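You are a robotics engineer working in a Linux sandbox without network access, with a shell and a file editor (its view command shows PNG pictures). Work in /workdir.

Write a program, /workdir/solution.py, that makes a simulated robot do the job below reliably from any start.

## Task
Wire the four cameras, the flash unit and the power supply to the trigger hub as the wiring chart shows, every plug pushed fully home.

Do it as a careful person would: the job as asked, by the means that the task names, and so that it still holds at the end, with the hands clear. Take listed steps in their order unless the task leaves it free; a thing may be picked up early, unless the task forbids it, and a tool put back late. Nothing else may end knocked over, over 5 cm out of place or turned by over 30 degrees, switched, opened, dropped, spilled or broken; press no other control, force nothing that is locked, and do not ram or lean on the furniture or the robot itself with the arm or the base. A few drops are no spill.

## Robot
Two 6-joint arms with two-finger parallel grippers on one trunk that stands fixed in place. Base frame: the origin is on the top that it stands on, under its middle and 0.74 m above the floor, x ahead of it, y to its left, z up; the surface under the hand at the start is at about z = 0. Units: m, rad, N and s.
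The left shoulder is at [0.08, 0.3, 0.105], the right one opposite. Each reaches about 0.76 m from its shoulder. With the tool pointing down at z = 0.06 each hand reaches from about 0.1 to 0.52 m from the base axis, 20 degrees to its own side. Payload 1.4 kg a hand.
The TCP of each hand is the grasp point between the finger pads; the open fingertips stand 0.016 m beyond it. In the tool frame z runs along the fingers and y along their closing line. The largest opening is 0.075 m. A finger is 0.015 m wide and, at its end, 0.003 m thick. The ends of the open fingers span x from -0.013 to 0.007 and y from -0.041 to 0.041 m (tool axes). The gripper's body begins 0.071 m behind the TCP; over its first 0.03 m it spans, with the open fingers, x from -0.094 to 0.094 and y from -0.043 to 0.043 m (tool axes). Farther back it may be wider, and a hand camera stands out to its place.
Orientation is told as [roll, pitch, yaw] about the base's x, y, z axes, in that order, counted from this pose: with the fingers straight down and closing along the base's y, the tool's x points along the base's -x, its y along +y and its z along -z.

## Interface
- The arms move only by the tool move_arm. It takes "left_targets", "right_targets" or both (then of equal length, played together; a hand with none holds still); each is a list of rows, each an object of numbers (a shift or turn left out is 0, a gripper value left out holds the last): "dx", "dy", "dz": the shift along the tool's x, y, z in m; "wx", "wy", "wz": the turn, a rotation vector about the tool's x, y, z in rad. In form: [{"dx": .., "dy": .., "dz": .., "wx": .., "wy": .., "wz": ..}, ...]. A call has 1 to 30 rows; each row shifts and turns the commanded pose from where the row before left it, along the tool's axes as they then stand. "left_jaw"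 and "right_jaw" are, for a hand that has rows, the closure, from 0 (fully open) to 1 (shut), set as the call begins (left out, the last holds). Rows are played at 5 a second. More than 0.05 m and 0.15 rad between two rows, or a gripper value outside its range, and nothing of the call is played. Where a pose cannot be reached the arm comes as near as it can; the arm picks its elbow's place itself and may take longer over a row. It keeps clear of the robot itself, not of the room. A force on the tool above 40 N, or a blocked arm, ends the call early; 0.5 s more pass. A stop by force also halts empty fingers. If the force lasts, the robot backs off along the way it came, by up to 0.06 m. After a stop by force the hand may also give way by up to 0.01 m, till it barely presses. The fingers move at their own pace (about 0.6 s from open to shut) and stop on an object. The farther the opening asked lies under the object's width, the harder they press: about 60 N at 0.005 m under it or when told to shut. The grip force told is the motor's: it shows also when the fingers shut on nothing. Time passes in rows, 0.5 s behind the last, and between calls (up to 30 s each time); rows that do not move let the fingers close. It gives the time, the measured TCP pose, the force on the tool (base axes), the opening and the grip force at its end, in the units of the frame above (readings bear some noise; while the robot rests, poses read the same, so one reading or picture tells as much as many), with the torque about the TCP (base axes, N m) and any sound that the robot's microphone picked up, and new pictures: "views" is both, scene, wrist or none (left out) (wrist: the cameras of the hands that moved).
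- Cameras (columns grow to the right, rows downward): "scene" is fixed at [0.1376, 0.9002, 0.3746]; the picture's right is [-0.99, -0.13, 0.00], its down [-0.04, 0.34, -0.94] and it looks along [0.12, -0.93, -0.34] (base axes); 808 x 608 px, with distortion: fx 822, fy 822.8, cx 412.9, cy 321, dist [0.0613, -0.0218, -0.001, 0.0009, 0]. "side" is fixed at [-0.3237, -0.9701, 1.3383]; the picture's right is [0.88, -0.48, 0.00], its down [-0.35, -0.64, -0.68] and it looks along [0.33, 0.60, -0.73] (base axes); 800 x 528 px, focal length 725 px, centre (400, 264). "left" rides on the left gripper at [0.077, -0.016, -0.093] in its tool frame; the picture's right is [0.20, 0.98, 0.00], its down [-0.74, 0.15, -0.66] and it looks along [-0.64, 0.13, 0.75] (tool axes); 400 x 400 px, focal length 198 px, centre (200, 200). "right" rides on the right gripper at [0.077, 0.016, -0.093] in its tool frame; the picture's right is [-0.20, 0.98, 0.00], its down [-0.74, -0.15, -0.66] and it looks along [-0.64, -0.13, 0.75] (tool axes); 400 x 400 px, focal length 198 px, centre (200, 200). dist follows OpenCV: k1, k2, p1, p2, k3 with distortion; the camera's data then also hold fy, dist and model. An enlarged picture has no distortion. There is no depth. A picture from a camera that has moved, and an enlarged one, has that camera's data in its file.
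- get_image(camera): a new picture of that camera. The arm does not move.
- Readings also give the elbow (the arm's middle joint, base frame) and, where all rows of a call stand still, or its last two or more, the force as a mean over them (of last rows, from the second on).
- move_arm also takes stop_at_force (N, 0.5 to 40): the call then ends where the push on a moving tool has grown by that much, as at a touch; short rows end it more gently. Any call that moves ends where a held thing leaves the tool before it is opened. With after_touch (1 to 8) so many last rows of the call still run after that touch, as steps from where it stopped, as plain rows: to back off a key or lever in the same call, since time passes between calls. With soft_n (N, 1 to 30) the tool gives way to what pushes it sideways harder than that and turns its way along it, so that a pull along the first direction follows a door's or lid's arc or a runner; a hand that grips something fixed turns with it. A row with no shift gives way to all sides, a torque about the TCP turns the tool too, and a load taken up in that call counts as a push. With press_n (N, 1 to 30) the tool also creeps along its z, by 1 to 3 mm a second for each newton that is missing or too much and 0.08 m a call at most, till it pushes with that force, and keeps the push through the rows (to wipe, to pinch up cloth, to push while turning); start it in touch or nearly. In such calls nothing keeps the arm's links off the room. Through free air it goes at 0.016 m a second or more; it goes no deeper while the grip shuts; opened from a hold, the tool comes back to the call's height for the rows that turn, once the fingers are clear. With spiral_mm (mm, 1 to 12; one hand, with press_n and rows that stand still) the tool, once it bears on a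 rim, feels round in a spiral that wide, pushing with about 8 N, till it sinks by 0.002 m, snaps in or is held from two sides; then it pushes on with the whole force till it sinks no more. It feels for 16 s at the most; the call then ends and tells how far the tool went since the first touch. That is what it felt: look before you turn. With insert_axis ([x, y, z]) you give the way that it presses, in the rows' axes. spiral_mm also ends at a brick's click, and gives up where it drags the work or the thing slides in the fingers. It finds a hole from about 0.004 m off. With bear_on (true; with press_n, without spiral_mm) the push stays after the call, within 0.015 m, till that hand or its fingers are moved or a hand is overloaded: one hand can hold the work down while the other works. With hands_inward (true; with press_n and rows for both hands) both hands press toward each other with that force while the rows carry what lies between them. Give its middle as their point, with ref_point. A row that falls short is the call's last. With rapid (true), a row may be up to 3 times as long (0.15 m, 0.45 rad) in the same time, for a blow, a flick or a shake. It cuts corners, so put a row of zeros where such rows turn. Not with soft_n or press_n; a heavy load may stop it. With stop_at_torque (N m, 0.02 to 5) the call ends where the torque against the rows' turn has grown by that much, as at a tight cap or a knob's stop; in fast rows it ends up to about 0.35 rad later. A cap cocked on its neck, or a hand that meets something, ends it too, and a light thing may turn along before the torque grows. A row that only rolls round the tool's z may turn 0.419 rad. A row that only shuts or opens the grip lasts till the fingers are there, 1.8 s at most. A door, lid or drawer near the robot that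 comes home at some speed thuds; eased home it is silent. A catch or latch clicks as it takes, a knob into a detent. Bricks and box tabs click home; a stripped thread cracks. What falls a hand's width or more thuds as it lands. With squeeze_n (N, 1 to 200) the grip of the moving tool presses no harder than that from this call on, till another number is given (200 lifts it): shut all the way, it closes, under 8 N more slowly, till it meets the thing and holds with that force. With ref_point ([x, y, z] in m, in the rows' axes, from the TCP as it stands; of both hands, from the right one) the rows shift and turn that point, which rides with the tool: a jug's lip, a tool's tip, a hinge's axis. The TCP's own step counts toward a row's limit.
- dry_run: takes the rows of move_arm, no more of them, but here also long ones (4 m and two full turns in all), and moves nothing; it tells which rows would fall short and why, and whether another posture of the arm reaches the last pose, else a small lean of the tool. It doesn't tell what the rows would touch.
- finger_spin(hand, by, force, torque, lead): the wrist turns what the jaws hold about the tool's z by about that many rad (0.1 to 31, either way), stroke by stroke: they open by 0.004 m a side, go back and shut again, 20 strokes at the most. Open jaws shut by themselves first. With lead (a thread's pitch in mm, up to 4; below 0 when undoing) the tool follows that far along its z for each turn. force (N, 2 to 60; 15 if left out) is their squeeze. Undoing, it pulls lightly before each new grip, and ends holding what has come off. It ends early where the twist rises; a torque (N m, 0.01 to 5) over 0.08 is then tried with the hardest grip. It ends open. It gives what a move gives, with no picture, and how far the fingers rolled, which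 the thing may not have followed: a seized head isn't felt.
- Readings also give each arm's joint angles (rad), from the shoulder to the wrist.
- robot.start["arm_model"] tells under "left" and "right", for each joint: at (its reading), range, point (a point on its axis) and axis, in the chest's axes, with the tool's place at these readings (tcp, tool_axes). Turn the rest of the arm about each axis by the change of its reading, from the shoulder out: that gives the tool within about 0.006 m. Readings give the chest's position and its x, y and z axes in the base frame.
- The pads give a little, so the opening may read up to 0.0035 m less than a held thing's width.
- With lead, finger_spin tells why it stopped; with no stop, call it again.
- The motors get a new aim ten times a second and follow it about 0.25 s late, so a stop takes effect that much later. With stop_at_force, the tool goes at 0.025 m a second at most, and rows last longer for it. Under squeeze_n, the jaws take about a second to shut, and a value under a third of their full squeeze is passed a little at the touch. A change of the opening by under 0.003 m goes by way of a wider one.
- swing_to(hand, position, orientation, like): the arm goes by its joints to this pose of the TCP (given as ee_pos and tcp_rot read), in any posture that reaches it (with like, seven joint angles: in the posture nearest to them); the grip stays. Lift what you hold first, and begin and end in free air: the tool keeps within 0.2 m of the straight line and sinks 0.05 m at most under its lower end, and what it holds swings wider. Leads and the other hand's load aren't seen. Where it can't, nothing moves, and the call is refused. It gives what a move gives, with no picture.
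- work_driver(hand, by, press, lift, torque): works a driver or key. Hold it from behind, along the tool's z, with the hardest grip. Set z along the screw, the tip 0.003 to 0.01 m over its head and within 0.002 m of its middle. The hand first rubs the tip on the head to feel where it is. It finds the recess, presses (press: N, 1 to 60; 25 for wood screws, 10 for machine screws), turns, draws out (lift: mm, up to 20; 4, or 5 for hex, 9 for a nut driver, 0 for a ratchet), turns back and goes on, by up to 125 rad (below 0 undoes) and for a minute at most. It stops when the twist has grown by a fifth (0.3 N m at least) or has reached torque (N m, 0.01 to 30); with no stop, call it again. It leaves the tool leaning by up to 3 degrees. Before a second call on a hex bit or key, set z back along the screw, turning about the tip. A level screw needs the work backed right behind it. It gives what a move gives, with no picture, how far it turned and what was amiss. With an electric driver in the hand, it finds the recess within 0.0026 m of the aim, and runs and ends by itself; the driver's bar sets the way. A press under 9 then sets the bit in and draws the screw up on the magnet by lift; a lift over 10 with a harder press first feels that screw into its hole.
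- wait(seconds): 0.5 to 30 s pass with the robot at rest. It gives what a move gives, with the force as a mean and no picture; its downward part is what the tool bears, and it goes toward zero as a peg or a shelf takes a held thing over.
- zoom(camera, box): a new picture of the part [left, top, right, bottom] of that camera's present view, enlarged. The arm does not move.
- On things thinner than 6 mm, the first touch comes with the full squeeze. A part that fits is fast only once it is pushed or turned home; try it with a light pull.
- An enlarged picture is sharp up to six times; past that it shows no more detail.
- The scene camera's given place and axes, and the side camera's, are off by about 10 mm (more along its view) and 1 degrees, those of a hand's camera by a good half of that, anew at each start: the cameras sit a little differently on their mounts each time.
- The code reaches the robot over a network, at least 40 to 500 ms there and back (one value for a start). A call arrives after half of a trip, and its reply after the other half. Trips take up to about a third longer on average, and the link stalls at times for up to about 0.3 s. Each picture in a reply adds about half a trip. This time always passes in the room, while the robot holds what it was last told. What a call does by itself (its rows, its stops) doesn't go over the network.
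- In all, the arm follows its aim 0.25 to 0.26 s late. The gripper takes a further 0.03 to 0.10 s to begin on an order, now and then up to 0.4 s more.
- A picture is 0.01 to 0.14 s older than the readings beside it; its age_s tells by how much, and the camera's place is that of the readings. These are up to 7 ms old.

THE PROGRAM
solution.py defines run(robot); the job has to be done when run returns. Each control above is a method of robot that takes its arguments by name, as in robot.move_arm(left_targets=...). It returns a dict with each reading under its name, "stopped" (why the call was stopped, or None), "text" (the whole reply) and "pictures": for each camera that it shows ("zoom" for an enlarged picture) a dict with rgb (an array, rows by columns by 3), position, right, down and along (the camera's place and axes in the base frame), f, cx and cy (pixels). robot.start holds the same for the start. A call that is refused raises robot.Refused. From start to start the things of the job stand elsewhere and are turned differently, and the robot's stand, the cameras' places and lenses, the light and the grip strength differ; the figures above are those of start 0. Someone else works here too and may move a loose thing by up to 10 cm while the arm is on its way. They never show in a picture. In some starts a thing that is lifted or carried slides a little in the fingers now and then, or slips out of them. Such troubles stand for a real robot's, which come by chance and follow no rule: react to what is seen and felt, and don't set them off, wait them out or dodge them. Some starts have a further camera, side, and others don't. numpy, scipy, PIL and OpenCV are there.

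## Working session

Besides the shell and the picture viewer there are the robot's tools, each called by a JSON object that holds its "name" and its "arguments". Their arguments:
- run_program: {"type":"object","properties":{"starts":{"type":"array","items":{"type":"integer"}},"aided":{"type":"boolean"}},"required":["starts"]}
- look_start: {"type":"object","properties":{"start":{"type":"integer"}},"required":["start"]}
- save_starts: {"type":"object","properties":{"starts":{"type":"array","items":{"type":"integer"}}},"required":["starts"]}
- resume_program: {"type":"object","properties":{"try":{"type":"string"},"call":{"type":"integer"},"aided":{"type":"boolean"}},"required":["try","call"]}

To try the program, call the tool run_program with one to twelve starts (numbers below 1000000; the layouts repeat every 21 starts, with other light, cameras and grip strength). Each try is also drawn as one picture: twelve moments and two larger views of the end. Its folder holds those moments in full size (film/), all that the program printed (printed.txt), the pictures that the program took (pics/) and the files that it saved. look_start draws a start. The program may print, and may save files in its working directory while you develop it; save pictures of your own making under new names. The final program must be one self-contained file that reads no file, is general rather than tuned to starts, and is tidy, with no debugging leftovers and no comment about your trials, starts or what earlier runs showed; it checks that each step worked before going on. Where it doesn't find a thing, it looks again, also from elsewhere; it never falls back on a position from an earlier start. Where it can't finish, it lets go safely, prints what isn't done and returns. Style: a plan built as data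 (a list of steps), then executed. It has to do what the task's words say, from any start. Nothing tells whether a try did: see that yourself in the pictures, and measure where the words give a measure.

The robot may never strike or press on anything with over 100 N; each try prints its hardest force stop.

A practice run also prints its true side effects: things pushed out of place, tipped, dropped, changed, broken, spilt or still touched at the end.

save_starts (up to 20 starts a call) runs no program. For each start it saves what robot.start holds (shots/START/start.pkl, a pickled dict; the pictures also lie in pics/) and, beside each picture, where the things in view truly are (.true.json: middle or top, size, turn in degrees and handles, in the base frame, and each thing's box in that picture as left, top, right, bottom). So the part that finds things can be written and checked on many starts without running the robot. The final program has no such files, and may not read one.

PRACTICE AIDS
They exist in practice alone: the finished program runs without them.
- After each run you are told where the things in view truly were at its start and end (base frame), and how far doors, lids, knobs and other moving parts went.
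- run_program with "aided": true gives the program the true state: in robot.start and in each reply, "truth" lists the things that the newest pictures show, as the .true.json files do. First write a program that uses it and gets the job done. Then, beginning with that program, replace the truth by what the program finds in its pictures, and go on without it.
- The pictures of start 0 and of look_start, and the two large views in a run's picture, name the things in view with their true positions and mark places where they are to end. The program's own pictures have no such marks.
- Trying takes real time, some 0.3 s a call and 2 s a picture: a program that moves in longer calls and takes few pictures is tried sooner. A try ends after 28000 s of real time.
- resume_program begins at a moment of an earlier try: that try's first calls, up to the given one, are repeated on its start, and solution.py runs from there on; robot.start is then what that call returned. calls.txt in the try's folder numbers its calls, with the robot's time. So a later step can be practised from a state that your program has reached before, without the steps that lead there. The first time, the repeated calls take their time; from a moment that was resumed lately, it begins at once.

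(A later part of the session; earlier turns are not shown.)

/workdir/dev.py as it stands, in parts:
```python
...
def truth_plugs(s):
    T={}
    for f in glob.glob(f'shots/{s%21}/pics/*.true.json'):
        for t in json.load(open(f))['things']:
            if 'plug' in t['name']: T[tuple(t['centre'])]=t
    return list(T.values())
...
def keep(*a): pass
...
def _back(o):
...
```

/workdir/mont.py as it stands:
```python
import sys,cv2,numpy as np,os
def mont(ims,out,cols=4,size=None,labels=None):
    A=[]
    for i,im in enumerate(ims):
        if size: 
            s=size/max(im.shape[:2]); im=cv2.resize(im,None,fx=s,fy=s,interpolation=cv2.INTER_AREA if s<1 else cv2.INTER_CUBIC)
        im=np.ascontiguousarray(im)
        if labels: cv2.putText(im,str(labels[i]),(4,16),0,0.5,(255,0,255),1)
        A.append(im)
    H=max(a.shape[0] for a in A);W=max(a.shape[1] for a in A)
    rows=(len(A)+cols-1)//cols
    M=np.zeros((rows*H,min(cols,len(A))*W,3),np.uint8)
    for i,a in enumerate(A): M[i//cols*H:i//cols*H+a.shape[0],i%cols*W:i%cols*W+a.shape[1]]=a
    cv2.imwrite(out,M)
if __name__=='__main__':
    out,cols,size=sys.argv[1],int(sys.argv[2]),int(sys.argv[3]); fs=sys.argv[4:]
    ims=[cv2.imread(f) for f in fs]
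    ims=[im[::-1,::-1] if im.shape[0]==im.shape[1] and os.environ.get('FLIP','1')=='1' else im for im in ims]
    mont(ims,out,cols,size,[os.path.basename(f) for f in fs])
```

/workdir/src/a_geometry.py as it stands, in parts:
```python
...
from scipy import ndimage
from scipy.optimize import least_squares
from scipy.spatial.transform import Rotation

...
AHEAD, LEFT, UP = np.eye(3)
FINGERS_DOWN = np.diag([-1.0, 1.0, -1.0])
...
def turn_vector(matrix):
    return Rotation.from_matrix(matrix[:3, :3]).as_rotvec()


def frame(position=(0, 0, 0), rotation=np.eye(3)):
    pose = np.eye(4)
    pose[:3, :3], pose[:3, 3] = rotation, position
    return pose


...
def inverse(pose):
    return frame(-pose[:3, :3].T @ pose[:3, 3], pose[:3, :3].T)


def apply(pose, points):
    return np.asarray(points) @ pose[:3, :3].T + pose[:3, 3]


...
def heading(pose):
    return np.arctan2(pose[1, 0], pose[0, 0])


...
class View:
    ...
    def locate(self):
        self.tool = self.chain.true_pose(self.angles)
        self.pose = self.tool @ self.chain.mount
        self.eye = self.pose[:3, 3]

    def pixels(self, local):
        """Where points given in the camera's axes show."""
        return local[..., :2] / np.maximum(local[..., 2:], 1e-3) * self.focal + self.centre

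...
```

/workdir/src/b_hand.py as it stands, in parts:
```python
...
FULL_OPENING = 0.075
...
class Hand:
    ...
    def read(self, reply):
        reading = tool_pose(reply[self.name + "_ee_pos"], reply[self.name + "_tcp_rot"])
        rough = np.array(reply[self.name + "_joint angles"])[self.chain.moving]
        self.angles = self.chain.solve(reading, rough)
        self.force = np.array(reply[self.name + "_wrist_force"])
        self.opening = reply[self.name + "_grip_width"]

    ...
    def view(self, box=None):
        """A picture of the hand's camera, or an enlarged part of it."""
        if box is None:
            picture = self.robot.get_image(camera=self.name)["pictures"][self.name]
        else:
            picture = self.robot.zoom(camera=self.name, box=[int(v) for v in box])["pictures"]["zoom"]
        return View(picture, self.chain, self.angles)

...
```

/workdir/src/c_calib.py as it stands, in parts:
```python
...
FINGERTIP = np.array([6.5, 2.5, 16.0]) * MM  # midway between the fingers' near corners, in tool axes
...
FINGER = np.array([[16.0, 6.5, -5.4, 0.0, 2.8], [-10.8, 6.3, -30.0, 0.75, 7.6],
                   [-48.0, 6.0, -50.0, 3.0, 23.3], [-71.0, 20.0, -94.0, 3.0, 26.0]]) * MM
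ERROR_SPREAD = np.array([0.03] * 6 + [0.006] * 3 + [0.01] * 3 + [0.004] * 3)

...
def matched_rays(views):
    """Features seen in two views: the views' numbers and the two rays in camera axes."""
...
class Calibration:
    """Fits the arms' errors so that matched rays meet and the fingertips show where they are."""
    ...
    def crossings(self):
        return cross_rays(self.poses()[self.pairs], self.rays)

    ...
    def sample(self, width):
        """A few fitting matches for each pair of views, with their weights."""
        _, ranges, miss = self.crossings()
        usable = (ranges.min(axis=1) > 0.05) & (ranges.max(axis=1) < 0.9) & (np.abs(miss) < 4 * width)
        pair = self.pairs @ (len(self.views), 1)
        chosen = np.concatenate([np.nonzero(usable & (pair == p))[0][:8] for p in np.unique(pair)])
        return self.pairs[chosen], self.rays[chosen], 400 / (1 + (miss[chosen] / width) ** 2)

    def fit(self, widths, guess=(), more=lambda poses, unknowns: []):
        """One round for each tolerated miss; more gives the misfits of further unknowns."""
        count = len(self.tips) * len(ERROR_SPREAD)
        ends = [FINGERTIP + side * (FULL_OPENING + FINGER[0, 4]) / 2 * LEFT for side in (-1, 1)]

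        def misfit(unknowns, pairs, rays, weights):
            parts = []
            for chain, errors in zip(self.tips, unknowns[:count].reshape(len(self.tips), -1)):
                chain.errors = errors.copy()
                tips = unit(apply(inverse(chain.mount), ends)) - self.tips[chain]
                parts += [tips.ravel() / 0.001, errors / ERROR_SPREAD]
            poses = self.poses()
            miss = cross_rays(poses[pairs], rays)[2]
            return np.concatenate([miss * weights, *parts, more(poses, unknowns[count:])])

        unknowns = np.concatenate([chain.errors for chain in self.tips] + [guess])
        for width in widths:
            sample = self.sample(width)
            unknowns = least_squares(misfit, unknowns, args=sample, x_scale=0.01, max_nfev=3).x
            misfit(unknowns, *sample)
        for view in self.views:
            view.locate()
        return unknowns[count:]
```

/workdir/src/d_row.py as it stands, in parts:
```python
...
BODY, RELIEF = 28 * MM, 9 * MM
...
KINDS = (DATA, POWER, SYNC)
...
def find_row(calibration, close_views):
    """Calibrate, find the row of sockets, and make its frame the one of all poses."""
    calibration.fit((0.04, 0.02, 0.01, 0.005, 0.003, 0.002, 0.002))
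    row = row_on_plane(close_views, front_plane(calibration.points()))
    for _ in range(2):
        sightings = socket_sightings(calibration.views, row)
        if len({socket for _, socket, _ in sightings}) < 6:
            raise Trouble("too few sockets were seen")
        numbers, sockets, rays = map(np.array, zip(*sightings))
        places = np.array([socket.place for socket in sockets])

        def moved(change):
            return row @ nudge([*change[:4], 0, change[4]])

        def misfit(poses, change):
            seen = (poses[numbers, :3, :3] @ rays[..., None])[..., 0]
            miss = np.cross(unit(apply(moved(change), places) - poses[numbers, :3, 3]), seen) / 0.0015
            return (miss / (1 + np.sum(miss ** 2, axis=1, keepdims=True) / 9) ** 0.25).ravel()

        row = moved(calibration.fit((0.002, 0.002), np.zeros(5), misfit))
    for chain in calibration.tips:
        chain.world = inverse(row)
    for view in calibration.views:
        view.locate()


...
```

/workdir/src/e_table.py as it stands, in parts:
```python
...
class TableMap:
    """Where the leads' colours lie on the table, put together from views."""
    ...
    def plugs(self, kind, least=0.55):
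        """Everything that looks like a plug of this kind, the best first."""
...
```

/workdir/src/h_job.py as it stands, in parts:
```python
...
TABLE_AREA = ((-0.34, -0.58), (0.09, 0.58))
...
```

{"name": "run_program", "arguments": {"starts": [0,1,2,4,7,8,12,13,16,18]}}

```text
start 0: the program ran to its end; ended at 98 s after 64 calls; force stops 0; side effects: none; picture: runs/026_start0/film.png
truly, at the start (base frame, m): power lead middle [0.245, 0.35, 0.003]; power plug middle [0.329, 0.421, 0.006], turned -68.0 degrees; power plug middle [0.355, 0.358, 0.006], turned -68.0 degrees; sync lead middle [0.253, -0.32, 0.003]; sync plug middle [0.356, -0.275, 0.006], turned -84.0 degrees; sync plug middle [0.362, -0.343, 0.006], turned -84.0 degrees; data lead middle [0.176, 0.259, 0.003]; data plug middle [0.284, 0.237, 0.006], turned -120.0 degrees; data plug middle [0.25, 0.178, 0.006], turned -120.0 degrees; data lead middle [0.216, 0.138, 0.003]; data plug middle [0.327, 0.121, 0.006], turned -122.0 degrees; data plug middle [0.291, 0.063, 0.006], turned -122.0 degrees; data lead middle [0.279, 0.052, 0.003]; data plug middle [0.387, 0.037, 0.006], turned -116.0 degrees; data plug middle [0.358, -0.024, 0.006], turned -116.0 degrees; data lead middle [0.256, -0.184, 0.003]
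truly, at the end (base frame, m): power lead middle [0.245, 0.35, 0.003]; power plug middle [0.329, 0.421, 0.006], turned -68.0 degrees; power plug middle [0.355, 0.358, 0.006], turned -68.0 degrees; sync lead middle [0.253, -0.32, 0.003]; sync plug middle [0.356, -0.275, 0.006], turned -84.0 degrees; sync plug middle [0.362, -0.343, 0.006], turned -84.0 degrees; data lead middle [0.176, 0.259, 0.003]; data plug middle [0.284, 0.237, 0.006], turned -120.0 degrees; data plug middle [0.25, 0.178, 0.006], turned -120.0 degrees; data lead middle [0.216, 0.138, 0.003]; data plug middle [0.327, 0.121, 0.006], turned -122.0 degrees; data plug middle [0.291, 0.063, 0.006], turned -122.0 degrees; data lead middle [0.279, 0.052, 0.003]; data plug middle [0.387, 0.037, 0.006], turned -116.0 degrees; data plug middle [0.358, -0.024, 0.006], turned -116.0 degrees; data lead middle [0.256, -0.184, 0.003]

start 1: the program ran to its end; ended at 98 s after 64 calls; force stops 0; side effects: none; picture: runs/026_start1/film.png
truly, at the start (base frame, m): power lead middle [0.277, 0.259, 0.004]; power plug middle [0.384, 0.283, 0.006], turned -95.0 degrees; power plug middle [0.377, 0.216, 0.006], turned -95.0 degrees; sync lead middle [0.196, -0.233, 0.003]; sync plug middle [0.307, -0.251, 0.006], turned -117.0 degrees; sync plug middle [0.276, -0.312, 0.006], turned -117.0 degrees; data lead middle [0.211, 0.23, 0.003]; data plug middle [0.319, 0.252, 0.006], turned -97.0 degrees; data plug middle [0.311, 0.185, 0.006], turned -97.0 degrees; data lead middle [0.285, 0.14, 0.003]; data plug middle [0.399, 0.138, 0.006], turned -116.0 degrees; data plug middle [0.369, 0.077, 0.006], turned -116.0 degrees; data lead middle [0.224, -0.013, 0.005]; data plug middle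 [0.334, 0.017, 0.006], turned -94.0 degrees; data plug middle [0.322, -0.049, 0.006], turned -91.0 degrees; data lead middle [0.198, -0.104, 0.004]
truly, at the end (base frame, m): power lead middle [0.277, 0.259, 0.004]; power plug middle [0.384, 0.283, 0.006], turned -95.0 degrees; power plug middle [0.377, 0.216, 0.006], turned -95.0 degrees; sync lead middle [0.196, -0.233, 0.003]; sync plug middle [0.307, -0.251, 0.006], turned -117.0 degrees; sync plug middle [0.276, -0.312, 0.006], turned -117.0 degrees; data lead middle [0.211, 0.23, 0.003]; data plug middle [0.319, 0.252, 0.006], turned -97.0 degrees; data plug middle [0.311, 0.185, 0.006], turned -97.0 degrees; data lead middle [0.285, 0.14, 0.003]; data plug middle [0.399, 0.138, 0.006], turned -116.0 degrees; data plug middle [0.369, 0.077, 0.006], turned -116.0 degrees; data lead middle [0.224, -0.013, 0.005]; data plug middle [0.334, 0.017, 0.006], turned -94.0 degrees; data plug middle [0.322, -0.049, 0.006], turned -91.0 degrees; data lead middle [0.198, -0.104, 0.004]

start 2: the program ran to its end; ended at 108 s after 64 calls; force stops 0; side effects: none; picture: runs/026_start2/film.png
truly, at the start (base frame, m): power lead middle [0.273, 0.405, 0.003]; power plug middle [0.382, 0.396, 0.006], turned -113.0 degrees; power plug middle [0.355, 0.334, 0.006], turned -113.0 degrees; sync lead middle [0.305, -0.397, 0.003]; sync plug middle [0.366, -0.304, 0.006], turned -51.0 degrees; sync plug middle [0.409, -0.357, 0.006], turned -51.0 degrees; data lead middle [0.231, 0.227, 0.003]; data plug middle [0.328, 0.278, 0.006], turned -80.0 degrees; data plug middle [0.34, 0.211, 0.006], turned -80.0 degrees; data lead middle [0.266, 0.056, 0.003]; data plug middle [0.347, 0.131, 0.006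], turned -65.0 degrees; data plug middle [0.375, 0.069, 0.006], turned -65.0 degrees; data lead middle [0.241, -0.06, 0.003]; data plug middle [0.331, 0.001, 0.006], turned -74.0 degrees; data plug middle [0.35, -0.064, 0.006], turned -74.0 degrees; data lead middle [0.213, -0.195, 0.003]
truly, at the end (base frame, m): power lead middle [0.273, 0.405, 0.003]; power plug middle [0.382, 0.396, 0.006], turned -113.0 degrees; power plug middle [0.355, 0.334, 0.006], turned -113.0 degrees; sync lead middle [0.305, -0.397, 0.003]; sync plug middle [0.366, -0.304, 0.006], turned -51.0 degrees; sync plug middle [0.409, -0.357, 0.006], turned -51.0 degrees; data lead middle [0.231, 0.227, 0.003]; data plug middle [0.328, 0.278, 0.006], turned -80.0 degrees; data plug middle [0.34, 0.211, 0.006], turned -80.0 degrees; data lead middle [0.266, 0.056, 0.003]; data plug middle [0.347, 0.131, 0.006], turned -65.0 degrees; data plug middle [0.375, 0.069, 0.006], turned -65.0 degrees; data lead middle [0.241, -0.06, 0.003]; data plug middle [0.331, 0.001, 0.006], turned -74.0 degrees; data plug middle [0.35, -0.064, 0.006], turned -74.0 degrees; data lead middle [0.213, -0.195, 0.003]

start 4: the program ran to its end; ended at 112 s after 64 calls; force stops 0; side effects: none; picture: runs/026_start4/film.png
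truly, at the start (base frame, m): power lead middle [0.228, 0.423, 0.003]; power plug middle [0.334, 0.394, 0.006], turned -124.0 degrees; power plug middle [0.296, 0.337, 0.006], turned -122.0 degrees; sync lead middle [0.261, -0.239, 0.003]; sync plug middle [0.36, -0.187, 0.006], turned -80.0 degrees; sync plug middle [0.371, -0.254, 0.006], turned -80.0 degrees; data lead middle [0.287, 0.327, 0.003]; data plug middle [0.395, 0.342, 0.006], turned -101.0 degrees; data plug middle [0.383, 0.275, 0.006], turned -100.0 degrees; data lead middle [0.23, 0.153, 0.004]; data plug middle [0.31, 0.23, 0.006], turned -64.0 degrees; data plug middle [0.338, 0.167, 0.006], turned -63.0 degrees; data lead middle [0.266, 0.09, 0.004]; data plug middle [0.373, 0.118, 0.006], turned -94.0 degrees; data plug middle [0.368, 0.051, 0.006], turned -94.0 degrees; data lead middle [0.207, -0.057, 0.003]
truly, at the end (base frame, m): power lead middle [0.228, 0.423, 0.003]; power plug middle [0.334, 0.394, 0.006], turned -124.0 degrees; power plug middle [0.296, 0.337, 0.006], turned -122.0 degrees; sync lead middle [0.261, -0.239, 0.003]; sync plug middle [0.36, -0.187, 0.006], turned -80.0 degrees; sync plug middle [0.371, -0.254, 0.006], turned -80.0 degrees; data lead middle [0.287, 0.327, 0.003]; data plug middle [0.395, 0.342, 0.006], turned -101.0 degrees; data plug middle [0.383, 0.275, 0.006], turned -100.0 degrees; data lead middle [0.23, 0.153, 0.004]; data plug middle [0.31, 0.23, 0.006], turned -64.0 degrees; data plug middle [0.338, 0.167, 0.006], turned -63.0 degrees; data lead middle [0.266, 0.09, 0.004]; data plug middle [0.373, 0.118, 0.006], turned -94.0 degrees; data plug middle [0.368, 0.051, 0.006], turned -94.0 degrees; data lead middle [0.207, -0.057, 0.003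]

start 7: the program ran to its end; ended at 104 s after 64 calls; force stops 0; side effects: none; picture: runs/026_start7/film.png
truly, at the start (base frame, m): power lead middle [0.278, 0.301, 0.003]; power plug middle [0.387, 0.316, 0.006], turned -100.0 degrees; power plug middle [0.375, 0.249, 0.006], turned -100.0 degrees; sync lead middle [0.288, -0.321, 0.003]; sync plug middle [0.392, -0.267, 0.006], turned -90.0 degrees; sync plug middle [0.392, -0.335, 0.006], turned -90.0 degrees; data lead middle [0.272, 0.077, 0.003]; data plug middle [0.348, 0.156, 0.006], turned -62.0 degrees; data plug middle [0.38, 0.097, 0.006], turned -61.0 degrees; data lead middle [0.215, -0.025, 0.003]; data plug middle [0.312, 0.026, 0.006], turned -76.0 degrees; data plug middle [0.323, -0.039, 0.006], turned -80.0 degrees; data lead middle [0.326, -0.065, 0.003]; data plug middle [0.41, 0.011, 0.006], turned -107.0 degrees; data plug middle [0.39, -0.055, 0.006], turned -107.0 degrees; data lead middle [0.207, -0.262, 0.003]
truly, at the end (base frame, m): power lead middle [0.278, 0.301, 0.003]; power plug middle [0.387, 0.316, 0.006], turned -100.0 degrees; power plug middle [0.375, 0.249, 0.006], turned -100.0 degrees; sync lead middle [0.288, -0.321, 0.003]; sync plug middle [0.392, -0.267, 0.006], turned -90.0 degrees; sync plug middle [0.392, -0.335, 0.006], turned -90.0 degrees; data lead middle [0.272, 0.077, 0.003]; data plug middle [0.348, 0.156, 0.006], turned -62.0 degrees; data plug middle [0.38, 0.097, 0.006], turned -61.0 degrees; data lead middle [0.215, -0.025, 0.003]; data plug middle [0.312, 0.026, 0.006], turned -76.0 degrees; data plug middle [0.323, -0.039, 0.006], turned -80.0 degrees; data lead middle [0.326, -0.065, 0.003]; data plug middle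 [0.41, 0.011, 0.006], turned -107.0 degrees; data plug middle [0.39, -0.055, 0.006], turned -107.0 degrees; data lead middle [0.207, -0.262, 0.003]

start 8: the program ran to its end; ended at 103 s after 64 calls; force stops 0; side effects: none; picture: runs/026_start8/film.png
truly, at the start (base frame, m): power lead middle [0.229, 0.37, 0.003]; power plug middle [0.334, 0.4, 0.006], turned -93.0 degrees; power plug middle [0.331, 0.332, 0.006], turned -93.0 degrees; sync lead middle [0.285, -0.254, 0.003]; sync plug middle [0.395, -0.233, 0.006], turned -98.0 degrees; sync plug middle [0.387, -0.301, 0.006], turned -97.0 degrees; data lead middle [0.274, 0.206, 0.003]; data plug middle [0.375, 0.248, 0.006], turned -85.0 degrees; data plug middle [0.381, 0.18, 0.006], turned -85.0 degrees; data lead middle [0.289, 0.096, 0.003]; data plug middle [0.393, 0.133, 0.006], turned -89.0 degrees; data plug middle [0.394, 0.065, 0.006], turned -89.0 degrees; data lead middle [0.232, -0.021, 0.003]; data plug middle [0.339, -0.001, 0.006], turned -98.0 degrees; data plug middle [0.33, -0.069, 0.006], turned -98.0 degrees; data lead middle [0.206, -0.213, 0.004]
truly, at the end (base frame, m): power lead middle [0.229, 0.37, 0.003]; power plug middle [0.334, 0.4, 0.006], turned -93.0 degrees; power plug middle [0.331, 0.332, 0.006], turned -93.0 degrees; sync lead middle [0.285, -0.254, 0.003]; sync plug middle [0.395, -0.233, 0.006], turned -98.0 degrees; sync plug middle [0.387, -0.301, 0.006], turned -97.0 degrees; data lead middle [0.274, 0.206, 0.003]; data plug middle [0.375, 0.248, 0.006], turned -85.0 degrees; data plug middle [0.381, 0.18, 0.006], turned -85.0 degrees; data lead middle [0.289, 0.096, 0.003]; data plug middle [0.393, 0.133, 0.006], turned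 -89.0 degrees; data plug middle [0.394, 0.065, 0.006], turned -89.0 degrees; data lead middle [0.232, -0.021, 0.003]; data plug middle [0.339, -0.001, 0.006], turned -98.0 degrees; data plug middle [0.33, -0.069, 0.006], turned -98.0 degrees; data lead middle [0.206, -0.213, 0.004]

start 12: the program ran to its end; ended at 108 s after 64 calls; force stops 0; side effects: none; picture: runs/026_start12/film.png
truly, at the start (base frame, m): power lead middle [0.313, 0.45, 0.003]; power plug middle [0.419, 0.42, 0.006], turned -124.0 degrees; power plug middle [0.381, 0.364, 0.006], turned -124.0 degrees; sync lead middle [0.192, -0.248, 0.004]; sync plug middle [0.303, -0.233, 0.006], turned -98.0 degrees; sync plug middle [0.291, -0.295, 0.006], turned -98.0 degrees; data lead middle [0.201, 0.204, 0.004]; data plug middle [0.288, 0.272, 0.006], turned -69.0 degrees; data plug middle [0.309, 0.212, 0.006], turned -70.0 degrees; data lead middle [0.239, 0.12, 0.004]; data plug middle [0.349, 0.125, 0.006], turned -106.0 degrees; data plug middle [0.33, 0.059, 0.006], turned -106.0 degrees; data lead middle [0.263, -0.047, 0.003]; data plug middle [0.359, 0.005, 0.006], turned -80.0 degrees; data plug middle [0.371, -0.062, 0.006], turned -80.0 degrees; data lead middle [0.207, -0.166, 0.003]
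truly, at the end (base frame, m): power lead middle [0.313, 0.45, 0.003]; power plug middle [0.419, 0.42, 0.006], turned -124.0 degrees; power plug middle [0.381, 0.364, 0.006], turned -124.0 degrees; sync lead middle [0.192, -0.248, 0.004]; sync plug middle [0.303, -0.233, 0.006], turned -98.0 degrees; sync plug middle [0.291, -0.295, 0.006], turned -98.0 degrees; data lead middle [0.201, 0.204, 0.004]; data plug middle [0.288, 0.272, 0.006], turned -69.0 degrees; data plug middle [0.309, 0.212, 0.006], turned -70.0 degrees; data lead middle [0.239, 0.12, 0.004]; data plug middle [0.349, 0.125, 0.006], turned -106.0 degrees; data plug middle [0.33, 0.059, 0.006], turned -106.0 degrees; data lead middle [0.263, -0.047, 0.003]; data plug middle [0.359, 0.005, 0.006], turned -80.0 degrees; data plug middle [0.371, -0.062, 0.006], turned -80.0 degrees; data lead middle [0.207, -0.166, 0.003]

start 13: the program ran to its end; ended at 112 s after 64 calls; force stops 0; side effects: none; picture: runs/026_start13/film.png
truly, at the start (base frame, m): power lead middle [0.293, 0.271, 0.003]; power plug middle [0.373, 0.297, 0.006], turned -62.0 degrees; power plug middle [0.405, 0.237, 0.006], turned -62.0 degrees; sync lead middle [0.278, -0.282, 0.004]; sync plug middle [0.39, -0.272, 0.006], turned -102.0 degrees; sync plug middle [0.374, -0.338, 0.006], turned -104.0 degrees; data lead middle [0.177, 0.244, 0.003]; data plug middle [0.286, 0.237, 0.006], turned -111.0 degrees; data plug middle [0.262, 0.174, 0.006], turned -111.0 degrees; data lead middle [0.27, 0.143, 0.003]; data plug middle [0.383, 0.172, 0.006], turned -125.0 degrees; data plug middle [0.344, 0.116, 0.006], turned -125.0 degrees; data lead middle [0.271, 0.027, 0.003]; data plug middle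 [0.38, 0.018, 0.006], turned -113.0 degrees; data plug middle [0.354, -0.045, 0.006], turned -113.0 degrees; data lead middle [0.236, -0.208, 0.003]
truly, at the end (base frame, m): power lead middle [0.293, 0.271, 0.003]; power plug middle [0.373, 0.297, 0.006], turned -62.0 degrees; power plug middle [0.405, 0.237, 0.006], turned -62.0 degrees; sync lead middle [0.278, -0.282, 0.004]; sync plug middle [0.39, -0.272, 0.006], turned -102.0 degrees; sync plug middle [0.374, -0.338, 0.006], turned -104.0 degrees; data lead middle [0.177, 0.244, 0.003]; data plug middle [0.286, 0.237, 0.006], turned -111.0 degrees; data plug middle [0.262, 0.174, 0.006], turned -111.0 degrees; data lead middle [0.27, 0.143, 0.003]; data plug middle [0.383, 0.172, 0.006], turned -125.0 degrees; data plug middle [0.344, 0.116, 0.006], turned -125.0 degrees; data lead middle [0.271, 0.027, 0.003]; data plug middle [0.38, 0.018, 0.006], turned -113.0 degrees; data plug middle [0.354, -0.045, 0.006], turned -113.0 degrees; data lead middle [0.236, -0.208, 0.003]

start 16: the program ran to its end; ended at 104 s after 64 calls; force stops 0; side effects: none; picture: runs/026_start16/film.png
truly, at the start (base frame, m): power lead middle [0.35, 0.463, 0.003]; power plug middle [0.454, 0.429, 0.006], turned -126.0 degrees; power plug middle [0.414, 0.374, 0.006], turned -126.0 degrees; sync lead middle [0.279, -0.287, 0.003]; sync plug middle [0.389, -0.269, 0.006], turned -99.0 degrees; sync plug middle [0.379, -0.336, 0.006], turned -99.0 degrees; data lead middle [0.284, 0.26, 0.003]; data plug middle [0.393, 0.269, 0.006], turned -103.0 degrees; data plug middle [0.377, 0.203, 0.006], turned -103.0 degrees; data lead middle [0.278, 0.129, 0.003]; data plug middle [0.388, 0.135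, 0.006], turned -105.0 degrees; data plug middle [0.37, 0.069, 0.006], turned -105.0 degrees; data lead middle [0.234, 0.003, 0.003]; data plug middle [0.34, 0.03, 0.006], turned -94.0 degrees; data plug middle [0.335, -0.038, 0.006], turned -94.0 degrees; data lead middle [0.294, -0.12, 0.003]
truly, at the end (base frame, m): power lead middle [0.35, 0.463, 0.003]; power plug middle [0.454, 0.429, 0.006], turned -126.0 degrees; power plug middle [0.414, 0.374, 0.006], turned -126.0 degrees; sync lead middle [0.279, -0.287, 0.003]; sync plug middle [0.389, -0.269, 0.006], turned -99.0 degrees; sync plug middle [0.379, -0.336, 0.006], turned -99.0 degrees; data lead middle [0.284, 0.26, 0.003]; data plug middle [0.393, 0.269, 0.006], turned -103.0 degrees; data plug middle [0.377, 0.203, 0.006], turned -103.0 degrees; data lead middle [0.278, 0.129, 0.003]; data plug middle [0.388, 0.135, 0.006], turned -105.0 degrees; data plug middle [0.37, 0.069, 0.006], turned -105.0 degrees; data lead middle [0.234, 0.003, 0.003]; data plug middle [0.34, 0.03, 0.006], turned -94.0 degrees; data plug middle [0.335, -0.038, 0.006], turned -94.0 degrees; data lead middle [0.294, -0.12, 0.003]

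start 18: the program ran to its end; ended at 98 s after 64 calls; force stops 0; side effects: none; picture: runs/026_start18/film.png
truly, at the start (base frame, m): power lead middle [0.208, 0.405, 0.003]; power plug middle [0.316, 0.384, 0.006], turned -119.0 degrees; power plug middle [0.283, 0.325, 0.006], turned -119.0 degrees; sync lead middle [0.327, -0.35, 0.003]; sync plug middle [0.403, -0.268, 0.006], turned -61.0 degrees; sync plug middle [0.437, -0.327, 0.006], turned -61.0 degrees; data lead middle [0.199, 0.272, 0.003]; data plug middle [0.305, 0.244, 0.006], turned -123.0 degrees; data plug middle [0.268, 0.187, 0.006], turned -123.0 degrees; data lead middle [0.289, 0.157, 0.003]; data plug middle [0.396, 0.196, 0.006], turned -125.0 degrees; data plug middle [0.357, 0.14, 0.006], turned -125.0 degrees; data lead middle [0.265, -0.076, 0.004]; data plug middle [0.332, 0.011, 0.006], turned -54.0 degrees; data plug middle [0.37, -0.045, 0.006], turned -55.0 degrees; data lead middle [0.273, -0.155, 0.004]
truly, at the end (base frame, m): power lead middle [0.208, 0.405, 0.003]; power plug middle [0.316, 0.384, 0.006], turned -119.0 degrees; power plug middle [0.283, 0.325, 0.006], turned -119.0 degrees; sync lead middle [0.327, -0.35, 0.003]; sync plug middle [0.403, -0.268, 0.006], turned -61.0 degrees; sync plug middle [0.437, -0.327, 0.006], turned -61.0 degrees; data lead middle [0.199, 0.272, 0.003]; data plug middle [0.305, 0.244, 0.006], turned -123.0 degrees; data plug middle [0.268, 0.187, 0.006], turned -123.0 degrees; data lead middle [0.289, 0.157, 0.003]; data plug middle [0.396, 0.196, 0.006], turned -125.0 degrees; data plug middle [0.357, 0.14, 0.006], turned -125.0 degrees; data lead middle [0.265, -0.076, 0.004]; data plug middle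 [0.332, 0.011, 0.006], turned -54.0 degrees; data plug middle [0.37, -0.045, 0.006], turned -55.0 degrees; data lead middle [0.273, -0.155, 0.004]
```

```bash
cd /workdir && cat >> dev.py <<'EOF'
SURV=[0,1,2,4,7,8,12,13,16,18]
def survey_of(s,run='026'):
    _,views,tips=kept(f'{run}_start{s}/')[0] if 0 else kept_exact(f'{run}_start{s}')[0]
    n=len(views)//2; T={}
    for k in(0,1):
        c=views[k*n].chain; T[c]=tips[k]
        for v in views[k*n:(k+1)*n]: v.chain=c
    return views,T,[v for v in views if v.focal>300]
def kept_exact(run):
    f=open(f'runs/{run}/keep.pkl','rb'); out=[]
    while 1:
        try: t,a=pickle.load(f); out.append((t,*_back(a)))
        except EOFError: return out
kept=kept_exact
def cal_of(s):
    fn=f'v/cal{s}.pkl'; views,T,close=survey_of(s)
    C=Calibration.__new__(Calibration); C.views,C.tips=views,T
    if not os.path.exists(fn): pickle.dump(matched_rays(views),open(fn,'wb'))
    C.pairs,C.rays=pickle.load(open(fn,'rb')); return C,close
def report(s,C):
    views=C.views; n=len(views)//2; out=f'{s:2d} '
    W=views[0].chain.world; R=inverse(W); out+=f'row {R[:3,3]*1000} {np.degrees(turn_vector(R))}'
    pts,rg,miss=C.crossings(); ok=(np.abs(miss)<0.002)&(rg.min(1)>0.05)&(rg.max(1)<0.4)
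    for k in(0,1):
        own=ok&((C.pairs//n)==k).all(1); P=pts[own]
        t=P[(abs(P[:,2])<0.012)&(P[:,0]<-0.01)]; f=P[(abs(P[:,0])<0.012)&(P[:,2]>0.015)&(P[:,2]<0.075)&(abs(P[:,1])<0.33)]
        out+=f' | tab {np.median(t[:,2])*1000:.1f} ({len(t)}) face {np.median(f[:,0])*1000:.1f} ({len(f)})'
    # plugs against truth
    tv=[v for v in views if v.focal<300 and abs(heading(v.tool@frame(rotation=FINGERS_DOWN)))>1.1]
    M=TableMap(tv,*TABLE_AREA); A=[];B=[]
    TP=truth_plugs(s)
    for kind in KINDS:
        for p in M.plugs(kind,0.8):
            m=apply(p.pose,(kind.tip-BODY-RELIEF)/2*AHEAD); w=apply(R,m)
            t=min(TP,key=lambda t:np.linalg.norm(t['centre']-w))
            if np.linalg.norm(t['centre']-w)<0.03: A.append(m[:2]); B.append(t['centre'][:2])
    A,B=np.array(A),np.array(B); a,b=A-A.mean(0),B-B.mean(0); z=(b@(1,1j)*np.conj(a@(1,1j))).sum()/np.sum(a**2)
    res=b@(1,1j)-a@(1,1j)*z/abs(z); org=B.mean(0)@(1,1j)-A.mean(0)@(1,1j)*z/abs(z)
    out+=f' | scale {abs(z):.4f} rms {np.sqrt(np.mean(abs(res)**2))*1000:.1f} org {org.real*1000:.1f} {org.imag*1000:.1f} {np.degrees(np.angle(z)):.2f}'
    print(out)
EOF
cat > u13.py <<'EOF'
exec(open('dev.py').read())
np.set_printoptions(precision=1)
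for s in SURV:
    C,close=cal_of(s); find_row(C,close); report(s,C)
    for c in C.tips: print('      ',np.round(c.errors*1000).astype(int))
EOF
time python u13.py
```

```text
 0 row [433.2  31.1  -0.8] [-0.1  0.  -1.7] | tab 6.6 (6) face 0.4 (221) | tab 9.3 (38) face 0.3 (307) | scale 1.0031 rms 1.4 org 433.6 42.4 0.12
       [ 28  -1 -22 -13 -17 -28   4   4   3   0 -12   3  -1   1  -2]
       [-16   1  -3  51   4  -7  -1   4  -3  -9 -23   2   1  -1   2]
 1 row [449.7  32.4 -12. ] [ 0.7 -0.  -0.2] | tab 5.9 (17) face 0.8 (258) | tab nan (0) face 2.6 (77) | scale 0.9943 rms 3.3 org 435.4 43.7 1.32
       [ 12  14 -19 -70   4   6  14   4   7   9 -13  -3  -3  -6  -1]
       [ -96  -13    8  -13  -45 -138   -4   -2   -3   13   -6   -2    3    6    1]
 2 row [433.2  48.5  -2.4] [-0.1 -0.   0.9] | tab 7.9 (15) face 0.9 (181) | tab 10.5 (14) face 0.6 (316) | scale 1.0039 rms 1.8 org 432.8 41.0 -0.03
       [ -8  -2 -11  38  35  -4   4   1 -14  -3 -12   7   1  -3  -3]
       [ 26  -6   5 -35  25 -10   2   1  -1  11 -19  15  -1   3   3]
 4 row [425.1 145.4  -6. ] [0.1 0.  1. ] | tab 8.5 (11) face 0.3 (236) | tab 10.0 (14) face -0.2 (155) | scale 1.0028 rms 1.5 org 433.2 141.4 0.17
       [-13  11 -10  64  16  70   9  -9   1   0  -5  11   1  -1  -3]
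       [ 27  -3  15 -18  34 -26   7   1  -1  19 -10   6  -1   1   3]
 7 row [431.1 -56.5  -1.9] [-0.2 -0.   0.6] | tab 7.1 (5) face 1.1 (106) | tab 8.7 (14) face -0.4 (222) | scale 1.0035 rms 2.1 org 433.6 -59.1 0.18
       [-3 -8  7 19 23 -3  8 -3  2 14  1  6  1 -4  0]
       [ 16   0 -11  10  40 -25  -1  -1   6   1  -5   3  -1   4   0]
 8 row [432.7  44.   -3.5] [-0.1 -0.   0.5] | tab 7.0 (18) face -0.1 (238) | tab 10.2 (16) face -0.1 (446) | scale 1.0061 rms 2.2 org 433.4 41.5 0.07
       [-10   2 -18  38   4  -6   2   0   1  -1  -9  -6   1  -2  -4]
       [ 12   1   3 -15  13 -48   5  -4 -10   6  -5  -3  -1   2   4]
12 row [435.7  38.2  -4.9] [-0.2  0.  -0.5] | tab 9.1 (13) face 0.6 (254) | tab 10.2 (14) face 0.5 (392) | scale 1.0029 rms 3.0 org 434.1 41.0 0.07
       [ -3   7 -19  -1 -35  38   0   1   0  11 -14   6   0   3  -3]
       [-13   9  -1   3 -25  20   4  -6  10  -6  -7   5   0  -3   3]
13 row [433.4  46.5  -2. ] [-0.2 -0.   0.6] | tab 7.8 (24) face 0.4 (349) | tab 9.0 (21) face 0.6 (386) | scale 1.0039 rms 2.3 org 434.3 42.2 0.08
       [-15  -9  -1  24  11 -17   7  -2  -3  -6 -15   4   1  -3  -2]
       [ 28  -2 -10  -7  43  -1   1  -5   3  13 -11   7  -1   3   2]
16 row [425.7  52.3   1.5] [0.1 0.  1.4] | tab 7.8 (16) face 0.2 (284) | tab 7.6 (26) face 0.0 (399) | scale 1.0009 rms 1.3 org 434.4 41.4 0.15
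       [-19  -5 -13  81   6  -9   4   0  -9  -1  -9  12   1   2  -3]
       [ 15 -11   0  -4 -44  -9   1  -5   4  11  -9  10  -1  -2   3]
18 row [441.6  45.4  -0.3] [-0.1 -0.   0.8] | tab 5.0 (18) face 0.4 (239) | tab 7.8 (33) face 0.3 (376) | scale 1.0031 rms 1.7 org 433.8 41.7 0.32
       [-18 -11 -15   4 -19   4   3  -3   4   8  -4  -7   1   0  -4]
       [ 18  -5  -8 -47  16 -13   4  -5  11   5  -7  10  -1   0   4]
numpy/_core/fromnumeric.py:3860: RuntimeWarning: Mean of empty slice.
  return _methods._mean(a, axis=axis, dtype=dtype,
numpy/_core/_methods.py:144: RuntimeWarning: invalid value encountered in scalar divide
  ret = ret.dtype.type(ret / rcount)

real	2m59.263s
user	3m34.927s
sys	0m15.510s
```

```bash
cd /workdir && cat > u14.py <<'EOF'
exec(open('dev.py').read())
np.set_printoptions(precision=1)
for s in (1,):
    C,close=cal_of(s); n=len(C.views)//2
    for c in C.tips:
        ends = [FINGERTIP + side * (FULL_OPENING + FINGER[0, 4]) / 2 * LEFT for side in (-1, 1)]
        v=[v for v in close if v.chain is c][0]
        print(v.pixels(C.tips[c]), v.pixels(apply(inverse(c.mount),ends)))
    for w in (0.04, 0.02, 0.01, 0.005, 0.003, 0.002, 0.002):
        C.fit((w,)); _,rg,miss=C.crossings(); k=(C.pairs//n).sum(1)
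        print(w,[(int((k==j).sum()),int(((k==j)&(abs(miss)<0.002)).sum())) for j in(0,1,2)],[np.round(c.errors[:6]*1000).astype(int) for c in C.tips])
    ims=[]
    for c in C.tips:
        for v in [v for v in close if v.chain is c][:2]:
            im=(v.rgb[...,::-1]*(0.6+0.4*v.free[...,None])).astype(np.uint8)
            for p in v.pixels(C.tips[c]): cv2.circle(im,tuple(p.astype(int)),3,(0,0,255),-1)
            ims.append(im)
    cv2.imwrite('v/a.png',np.hstack(ims))
EOF
rm v/a.png; python u14.py
```

```text
[[ 44.2 155. ]
 [292.8 199.9]] [[ 91.6 170.6]
 [322.5 210.6]]
[[105.5 219.8]
 [334.  181.9]] [[ 90.6 208.1]
 [322.2 167.9]]
0.04 [(4216, 279), (7168, 89), (3675, 169)] [array([  2,   0,  -9, -10,   0,   3]), array([ 0,  0,  1, -1, -6, -9])]
0.02 [(4216, 431), (7168, 50), (3675, 452)] [array([-18,  17, -17, -37,   3,  11]), array([-27,  -9,  15, -16, -22, -57])]
0.01 [(4216, 618), (7168, 63), (3675, 574)] [array([  4,  40, -23, -59,   2,   9]), array([ -86,  -15,   21,  -23,  -31, -107])]
0.005 [(4216, 801), (7168, 92), (3675, 755)] [array([  0,  41, -21, -67,   2,   7]), array([ -99,  -15,   20,  -23,  -37, -121])]
0.003 [(4216, 830), (7168, 103), (3675, 895)] [array([  0,  36, -18, -70,   3,   6]), array([-102,  -14,   19,  -24,  -39, -126])]
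0.002 [(4216, 820), (7168, 96), (3675, 1008)] [array([  1,  33, -18, -70,   3,   5]), array([-103,  -14,   19,  -23,  -41, -128])]
0.002 [(4216, 825), (7168, 105), (3675, 1090)] [array([  3,  30, -17, -70,   3,   5]), array([-104,  -14,   16,  -21,  -43, -132])]
```

View /workdir/v/a.png

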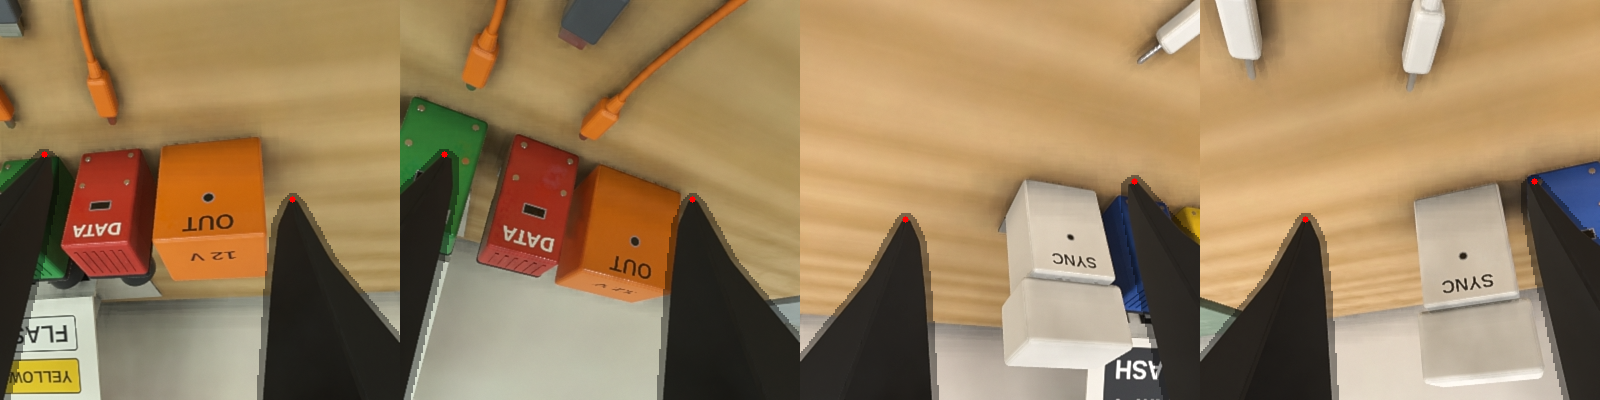

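```bash
cd /workdir && cat > u14.py <<'EOF'
exec(open('dev.py').read())
np.set_printoptions(precision=1)
for s in (0,1,4):
    C,close=cal_of(s); n=len(C.views)//2
    t=time.time()
    for w in (0.04,0.04,0.04, 0.02,0.02, 0.01, 0.01,0.005, 0.003, 0.002, 0.002):
        C.fit((w,)); _,rg,miss=C.crossings(); k=(C.pairs//n).sum(1)
        if w in(0.04,0.002): print(s,w,[(int((k==j).sum()),int(((k==j)&(abs(miss)<0.002)).sum())) for j in(0,1,2)],[np.round(c.errors[:6]*1000).astype(int) for c in C.tips])
    print(time.time()-t)
    cnt=np.bincount(C.pairs@(len(C.views),1)); print('pairs',(cnt>0).sum(),np.percentile(cnt[cnt>0],[10,25,50,75,90]))
    good=np.bincount(C.pairs@(len(C.views),1),weights=abs(miss)<0.003)
    for lo,hi in((1,8),(8,16),(16,30),(30,60),(60,1000)):
        m=(cnt>=lo)&(cnt<hi); print('  ',lo,hi,m.sum(),np.round(np.percentile(good[m]/cnt[m],[10,50,90]),2).tolist())
EOF
python u14.py
```

```text
0 0.04 [(4173, 242), (5599, 131), (2516, 214)] [array([  3,  -1,  -6,  -7, -10,  -6]), array([-1,  3,  6, 10,  1, -1])]
0 0.04 [(4173, 764), (5599, 198), (2516, 386)] [array([ 27,   4,  -7, -20, -18,  -7]), array([-25,  -1,   0,  38,   2,  -9])]
0 0.04 [(4173, 964), (5599, 425), (2516, 545)] [array([ 31,   1, -11, -20, -19,  -8]), array([-26,  -3,  -2,  49,   2, -14])]
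0 0.002 [(4173, 1062), (5599, 1033), (2516, 665)] [array([ 27,   0, -24, -10, -17, -24]), array([-17,   1,  -1,  52,   4,  -9])]
0 0.002 [(4173, 1038), (5599, 1029), (2516, 661)] [array([ 27,  -1, -24, -11, -17, -26]), array([-16,   1,  -2,  52,   4,  -7])]
5.087865591049194
pairs 478 [ 6.  10.  19.  34.  55.3]
   1 8 75 [0.0, 0.0, 0.14]
   8 16 126 [0.0, 0.0, 0.36]
   16 30 132 [0.0, 0.08, 0.47]
   30 60 108 [0.0, 0.25, 0.56]
   60 1000 37 [0.13, 0.51, 0.65]
1 0.04 [(4216, 279), (7168, 89), (3675, 169)] [array([  2,   0,  -9, -10,   0,   3]), array([ 0,  0,  1, -1, -6, -9])]
1 0.04 [(4216, 390), (7168, 58), (3675, 494)] [array([-17,  26, -20, -39,   3,   8]), array([-23,  -5,  11, -13, -25, -51])]
1 0.04 [(4216, 473), (7168, 119), (3675, 730)] [array([  9,  49,   2, -90,   4,  15]), array([ -72,   -5,   14,  -18,  -38, -122])]
1 0.002 [(4216, 982), (7168, 1642), (3675, 1292)] [array([ 28,   1, -23, -65,   3,   3]), array([ -40,   -7,   13,  -20,  -46, -146])]
1 0.002 [(4216, 981), (7168, 1643), (3675, 1274)] [array([ 27,   1, -26, -63,   3,   1]), array([ -40,   -7,   12,  -19,  -46, -143])]
5.346062421798706
pairs 479 [ 8.  13.5 24.  42.  62.2]
   1 8 46 [0.0, 0.0, 0.15]
   8 16 98 [0.0, 0.0, 0.32]
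   16 30 152 [0.0, 0.12, 0.52]
   30 60 125 [0.0, 0.28, 0.58]
   60 1000 58 [0.12, 0.43, 0.63]
4 0.04 [(4520, 194), (5173, 80), (2056, 194)] [array([ 0,  0,  6, 12,  6,  6]), array([ 1, -4,  2,  1, 11, -6])]
4 0.04 [(4520, 503), (5173, 115), (2056, 248)] [array([ 15, -19,   6,  51,  11,  47]), array([ 19, -20,   5,   3,  22, -24])]
4 0.04 [(4520, 635), (5173, 197), (2056, 367)] [array([  6, -18,  -3,  69,  12,  85]), array([ 42, -26,   6,   2,  29, -38])]
4 0.002 [(4520, 885), (5173, 720), (2056, 495)] [array([-13,  11, -13,  68,  15,  71]), array([ 29,  -2,  18, -21,  36, -24])]
4 0.002 [(4520, 874), (5173, 714), (2056, 490)] [array([-14,  10, -12,  67,  15,  69]), array([ 29,  -2,  17, -20,  36, -24])]
4.044229984283447
pairs 479 [ 4.   9.  20.  33.5 54. ]
   1 8 99 [0.0, 0.0, 0.25]
   8 16 89 [0.0, 0.0, 0.21]
   16 30 149 [0.0, 0.05, 0.4]
   30 60 109 [0.02, 0.19, 0.54]
   60 1000 33 [0.1, 0.28, 0.61]
```

```bash
cd /workdir && python - <<'EOF'
p='src/c_calib.py'; s=open(p).read()
s=s.replace("ERROR_SPREAD = np.array([0.03] * 6 + [0.006] * 3 + [0.01] * 3 + [0.004] * 3)","ERROR_SPREAD = np.array([0.025, 0.015, 0.015, 0.05, 0.04, 0.06] + [0.006] * 3 + [0.01] * 3 + [0.003] * 3)")
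a=s.index("        for width in widths:\n            sample"); b=s.index("        for view in self.views:\n            view.locate()\n        return unknowns")
s=s[:a]+'''        for width in widths:
            sample = self.sample(width)
            misfits = misfit(unknowns, *sample)
            slopes = [(misfit(unknowns + step, *sample) - misfits) / 1e-6 for step in 1e-6 * np.eye(len(unknowns))]
            unknowns = unknowns - np.linalg.lstsq(np.transpose(slopes), misfits, rcond=None)[0]
            misfit(unknowns, *sample)
'''+s[b:]
s=s.replace("400 / (1 + (miss[chosen] / width) ** 2)","1 / np.sqrt(width * 0.003) / (1 + (miss[chosen] / width) ** 2)")
open(p,'w').write(s)
p='src/d_row.py'; s=open(p).read()
s=s.replace("calibration.fit((0.04, 0.02, 0.01, 0.005, 0.003, 0.002, 0.002))","calibration.fit(np.geomspace(0.08, 0.002, 24))")
s=s.replace("calibration.fit((0.002, 0.002), np.zeros(5), misfit)","calibration.fit([0.002] * 4, np.zeros(5), misfit)")
open(p,'w').write(s)
p='src/a_geometry.py'; s=open(p).read()
s=s.replace("from scipy.optimize import least_squares\n","")
open(p,'w').write(s)
EOF
cat > u13.py <<'EOF'
exec(open('dev.py').read())
import warnings; warnings.simplefilter('ignore')
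np.set_printoptions(precision=1)
for s in SURV[int(sys.argv[1])::2]:
    C,close=cal_of(s); t=time.process_time(); find_row(C,close); t=time.process_time()-t; report(s,C); n=len(C.views)//2
    _,rg,miss=C.crossings(); k=(C.pairs//n).sum(1)
    print('      ',[int(((k==j)&(abs(miss)<0.002)).sum()) for j in(0,1,2)],round(t),*[np.round(c.errors*1000).astype(int) for c in C.tips])
EOF
export OMP_NUM_THREADS=1 OPENBLAS_NUM_THREADS=1; time (python u13.py 0 > v/o0 & python u13.py 1 > v/o1; wait); cat v/o0 v/o1
```

```text
 0 row [433.2  31.2  -0.7] [-0.1  0.  -1.7] | tab 5.5 (6) face 0.3 (215) | tab 9.0 (37) face 0.3 (294) | scale 1.0031 rms 1.4 org 433.6 42.5 0.12
       [1096, 1001, 666] 11 [ 28  -2 -19 -15 -17 -28   4   4   3   0 -12   3  -1   1  -2] [-16   2  -4  52   4  -8  -1   4  -3  -8 -22   3   1  -1   2]
 2 row [433.2  48.9  -2.2] [-0.1 -0.   1. ] | tab 8.3 (15) face 0.8 (184) | tab 10.5 (14) face 0.7 (315) | scale 1.0039 rms 1.8 org 432.8 41.0 -0.03
       [771, 576, 1074] 11 [ -9  -2 -11  38  35  -4   4   1 -14  -3 -12   7   1  -3  -2] [ 27  -6   4 -34  25 -10   2   1  -1  11 -19  15  -1   3   3]
 7 row [431.3 -56.4  -1.6] [-0.2 -0.   0.5] | tab 7.3 (5) face 1.0 (102) | tab 8.5 (13) face -0.3 (217) | scale 1.0026 rms 2.2 org 433.7 -59.0 0.14
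       [634, 1260, 1068] 10 [-3 -7  4 22 23 -4  8 -3  2 13  1  6  0 -4 -1] [ 15   0 -11  10  40 -25  -1  -1   6   1  -4   3   0   4   1]
12 row [435.7  38.3  -5. ] [-0.1  0.  -0.4] | tab 9.0 (13) face 0.6 (253) | tab 10.1 (14) face 0.4 (388) | scale 1.0029 rms 3.0 org 434.1 41.0 0.07
       [1255, 1070, 649] 12 [ -3   7 -18  -2 -35  39   0   1   0  11 -14   7   0   3  -3] [-13   9  -1   2 -25  21   4  -6  10  -6  -7   5   0  -3   3]
16 row [425.7  52.5   1.8] [0.1 0.  1.5] | tab 7.9 (16) face 0.3 (284) | tab 7.3 (24) face 0.1 (399) | scale 1.0009 rms 1.2 org 434.3 41.3 0.08
       [826, 1153, 1246] 12 [-20  -4 -13  82   6 -10   4   0  -9  -1  -9  12   1   2  -2] [ 15 -11  -1  -3 -44  -9   1  -5   4  11  -9  10  -1  -2   2]
 1 row [446.8  29.6  -3.5] [ 0.3 -0.  -1.6] | tab 5.9 (9) face 0.6 (253) | tab 10.1 (9) face 0.4 (358) | scale 1.0043 rms 2.1 org 433.6 42.6 0.35
       [1013, 1635, 1279] 11 [ 29   2 -25 -65   3   1  13   4   8   4 -10  -2  -2  -1  -1] [ -41   -7    8  -16  -46 -145   -4   -2   -3   18   -5    1    2    1    1]
 4 row [424.9 145.7  -5.9] [0.1 0.  1.1] | tab 8.6 (11) face 0.3 (240) | tab 9.3 (9) face 0.4 (123) | scale 1.0014 rms 1.4 org 433.2 141.6 0.20
       [855, 713, 442] 10 [-13  11 -10  63  16  71   9  -9   0   0  -5  11   1  -1  -3] [ 29  -3  14 -16  36 -21   7   1  -1  19  -8   6  -1   1   3]
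 8 row [432.8  44.2  -3.3] [-0.1 -0.   0.5] | tab 6.1 (17) face -0.1 (242) | tab 10.0 (16) face -0.2 (446) | scale 1.0061 rms 2.3 org 433.3 41.5 0.09
       [1253, 1306, 1094] 11 [-11   2 -18  39   4  -7   2   0   1  -1  -9  -6   1  -2  -4] [ 12   1   2 -14  12 -48   5  -4 -10   6  -5  -2   0   2   4]
13 row [433.3  46.9  -1.9] [-0.2 -0.   0.7] | tab 8.3 (25) face 0.3 (357) | tab 8.9 (20) face 0.5 (383) | scale 1.0030 rms 2.0 org 434.3 41.8 0.09
       [1000, 1290, 1297] 11 [-15 -10  -1  23  11 -17   7  -2  -3  -5 -16   4   1  -3  -2] [ 29  -3 -11  -7  43  -1   1  -5   3  13 -11   7  -1   3   2]
18 row [441.6  45.7  -0.3] [-0.1 -0.   0.8] | tab 5.1 (18) face 0.4 (237) | tab 7.7 (33) face 0.3 (374) | scale 1.0031 rms 1.7 org 433.8 41.7 0.32
       [1139, 1707, 1053] 13 [-19 -11 -14   3 -19   5   3  -3   4   8  -4  -7   1   0  -3] [ 19  -5  -8 -47  17 -13   4  -5  11   5  -7  10  -1   0   3]
real	1m2.424s
user	2m1.742s
sys	0m0.924s
```

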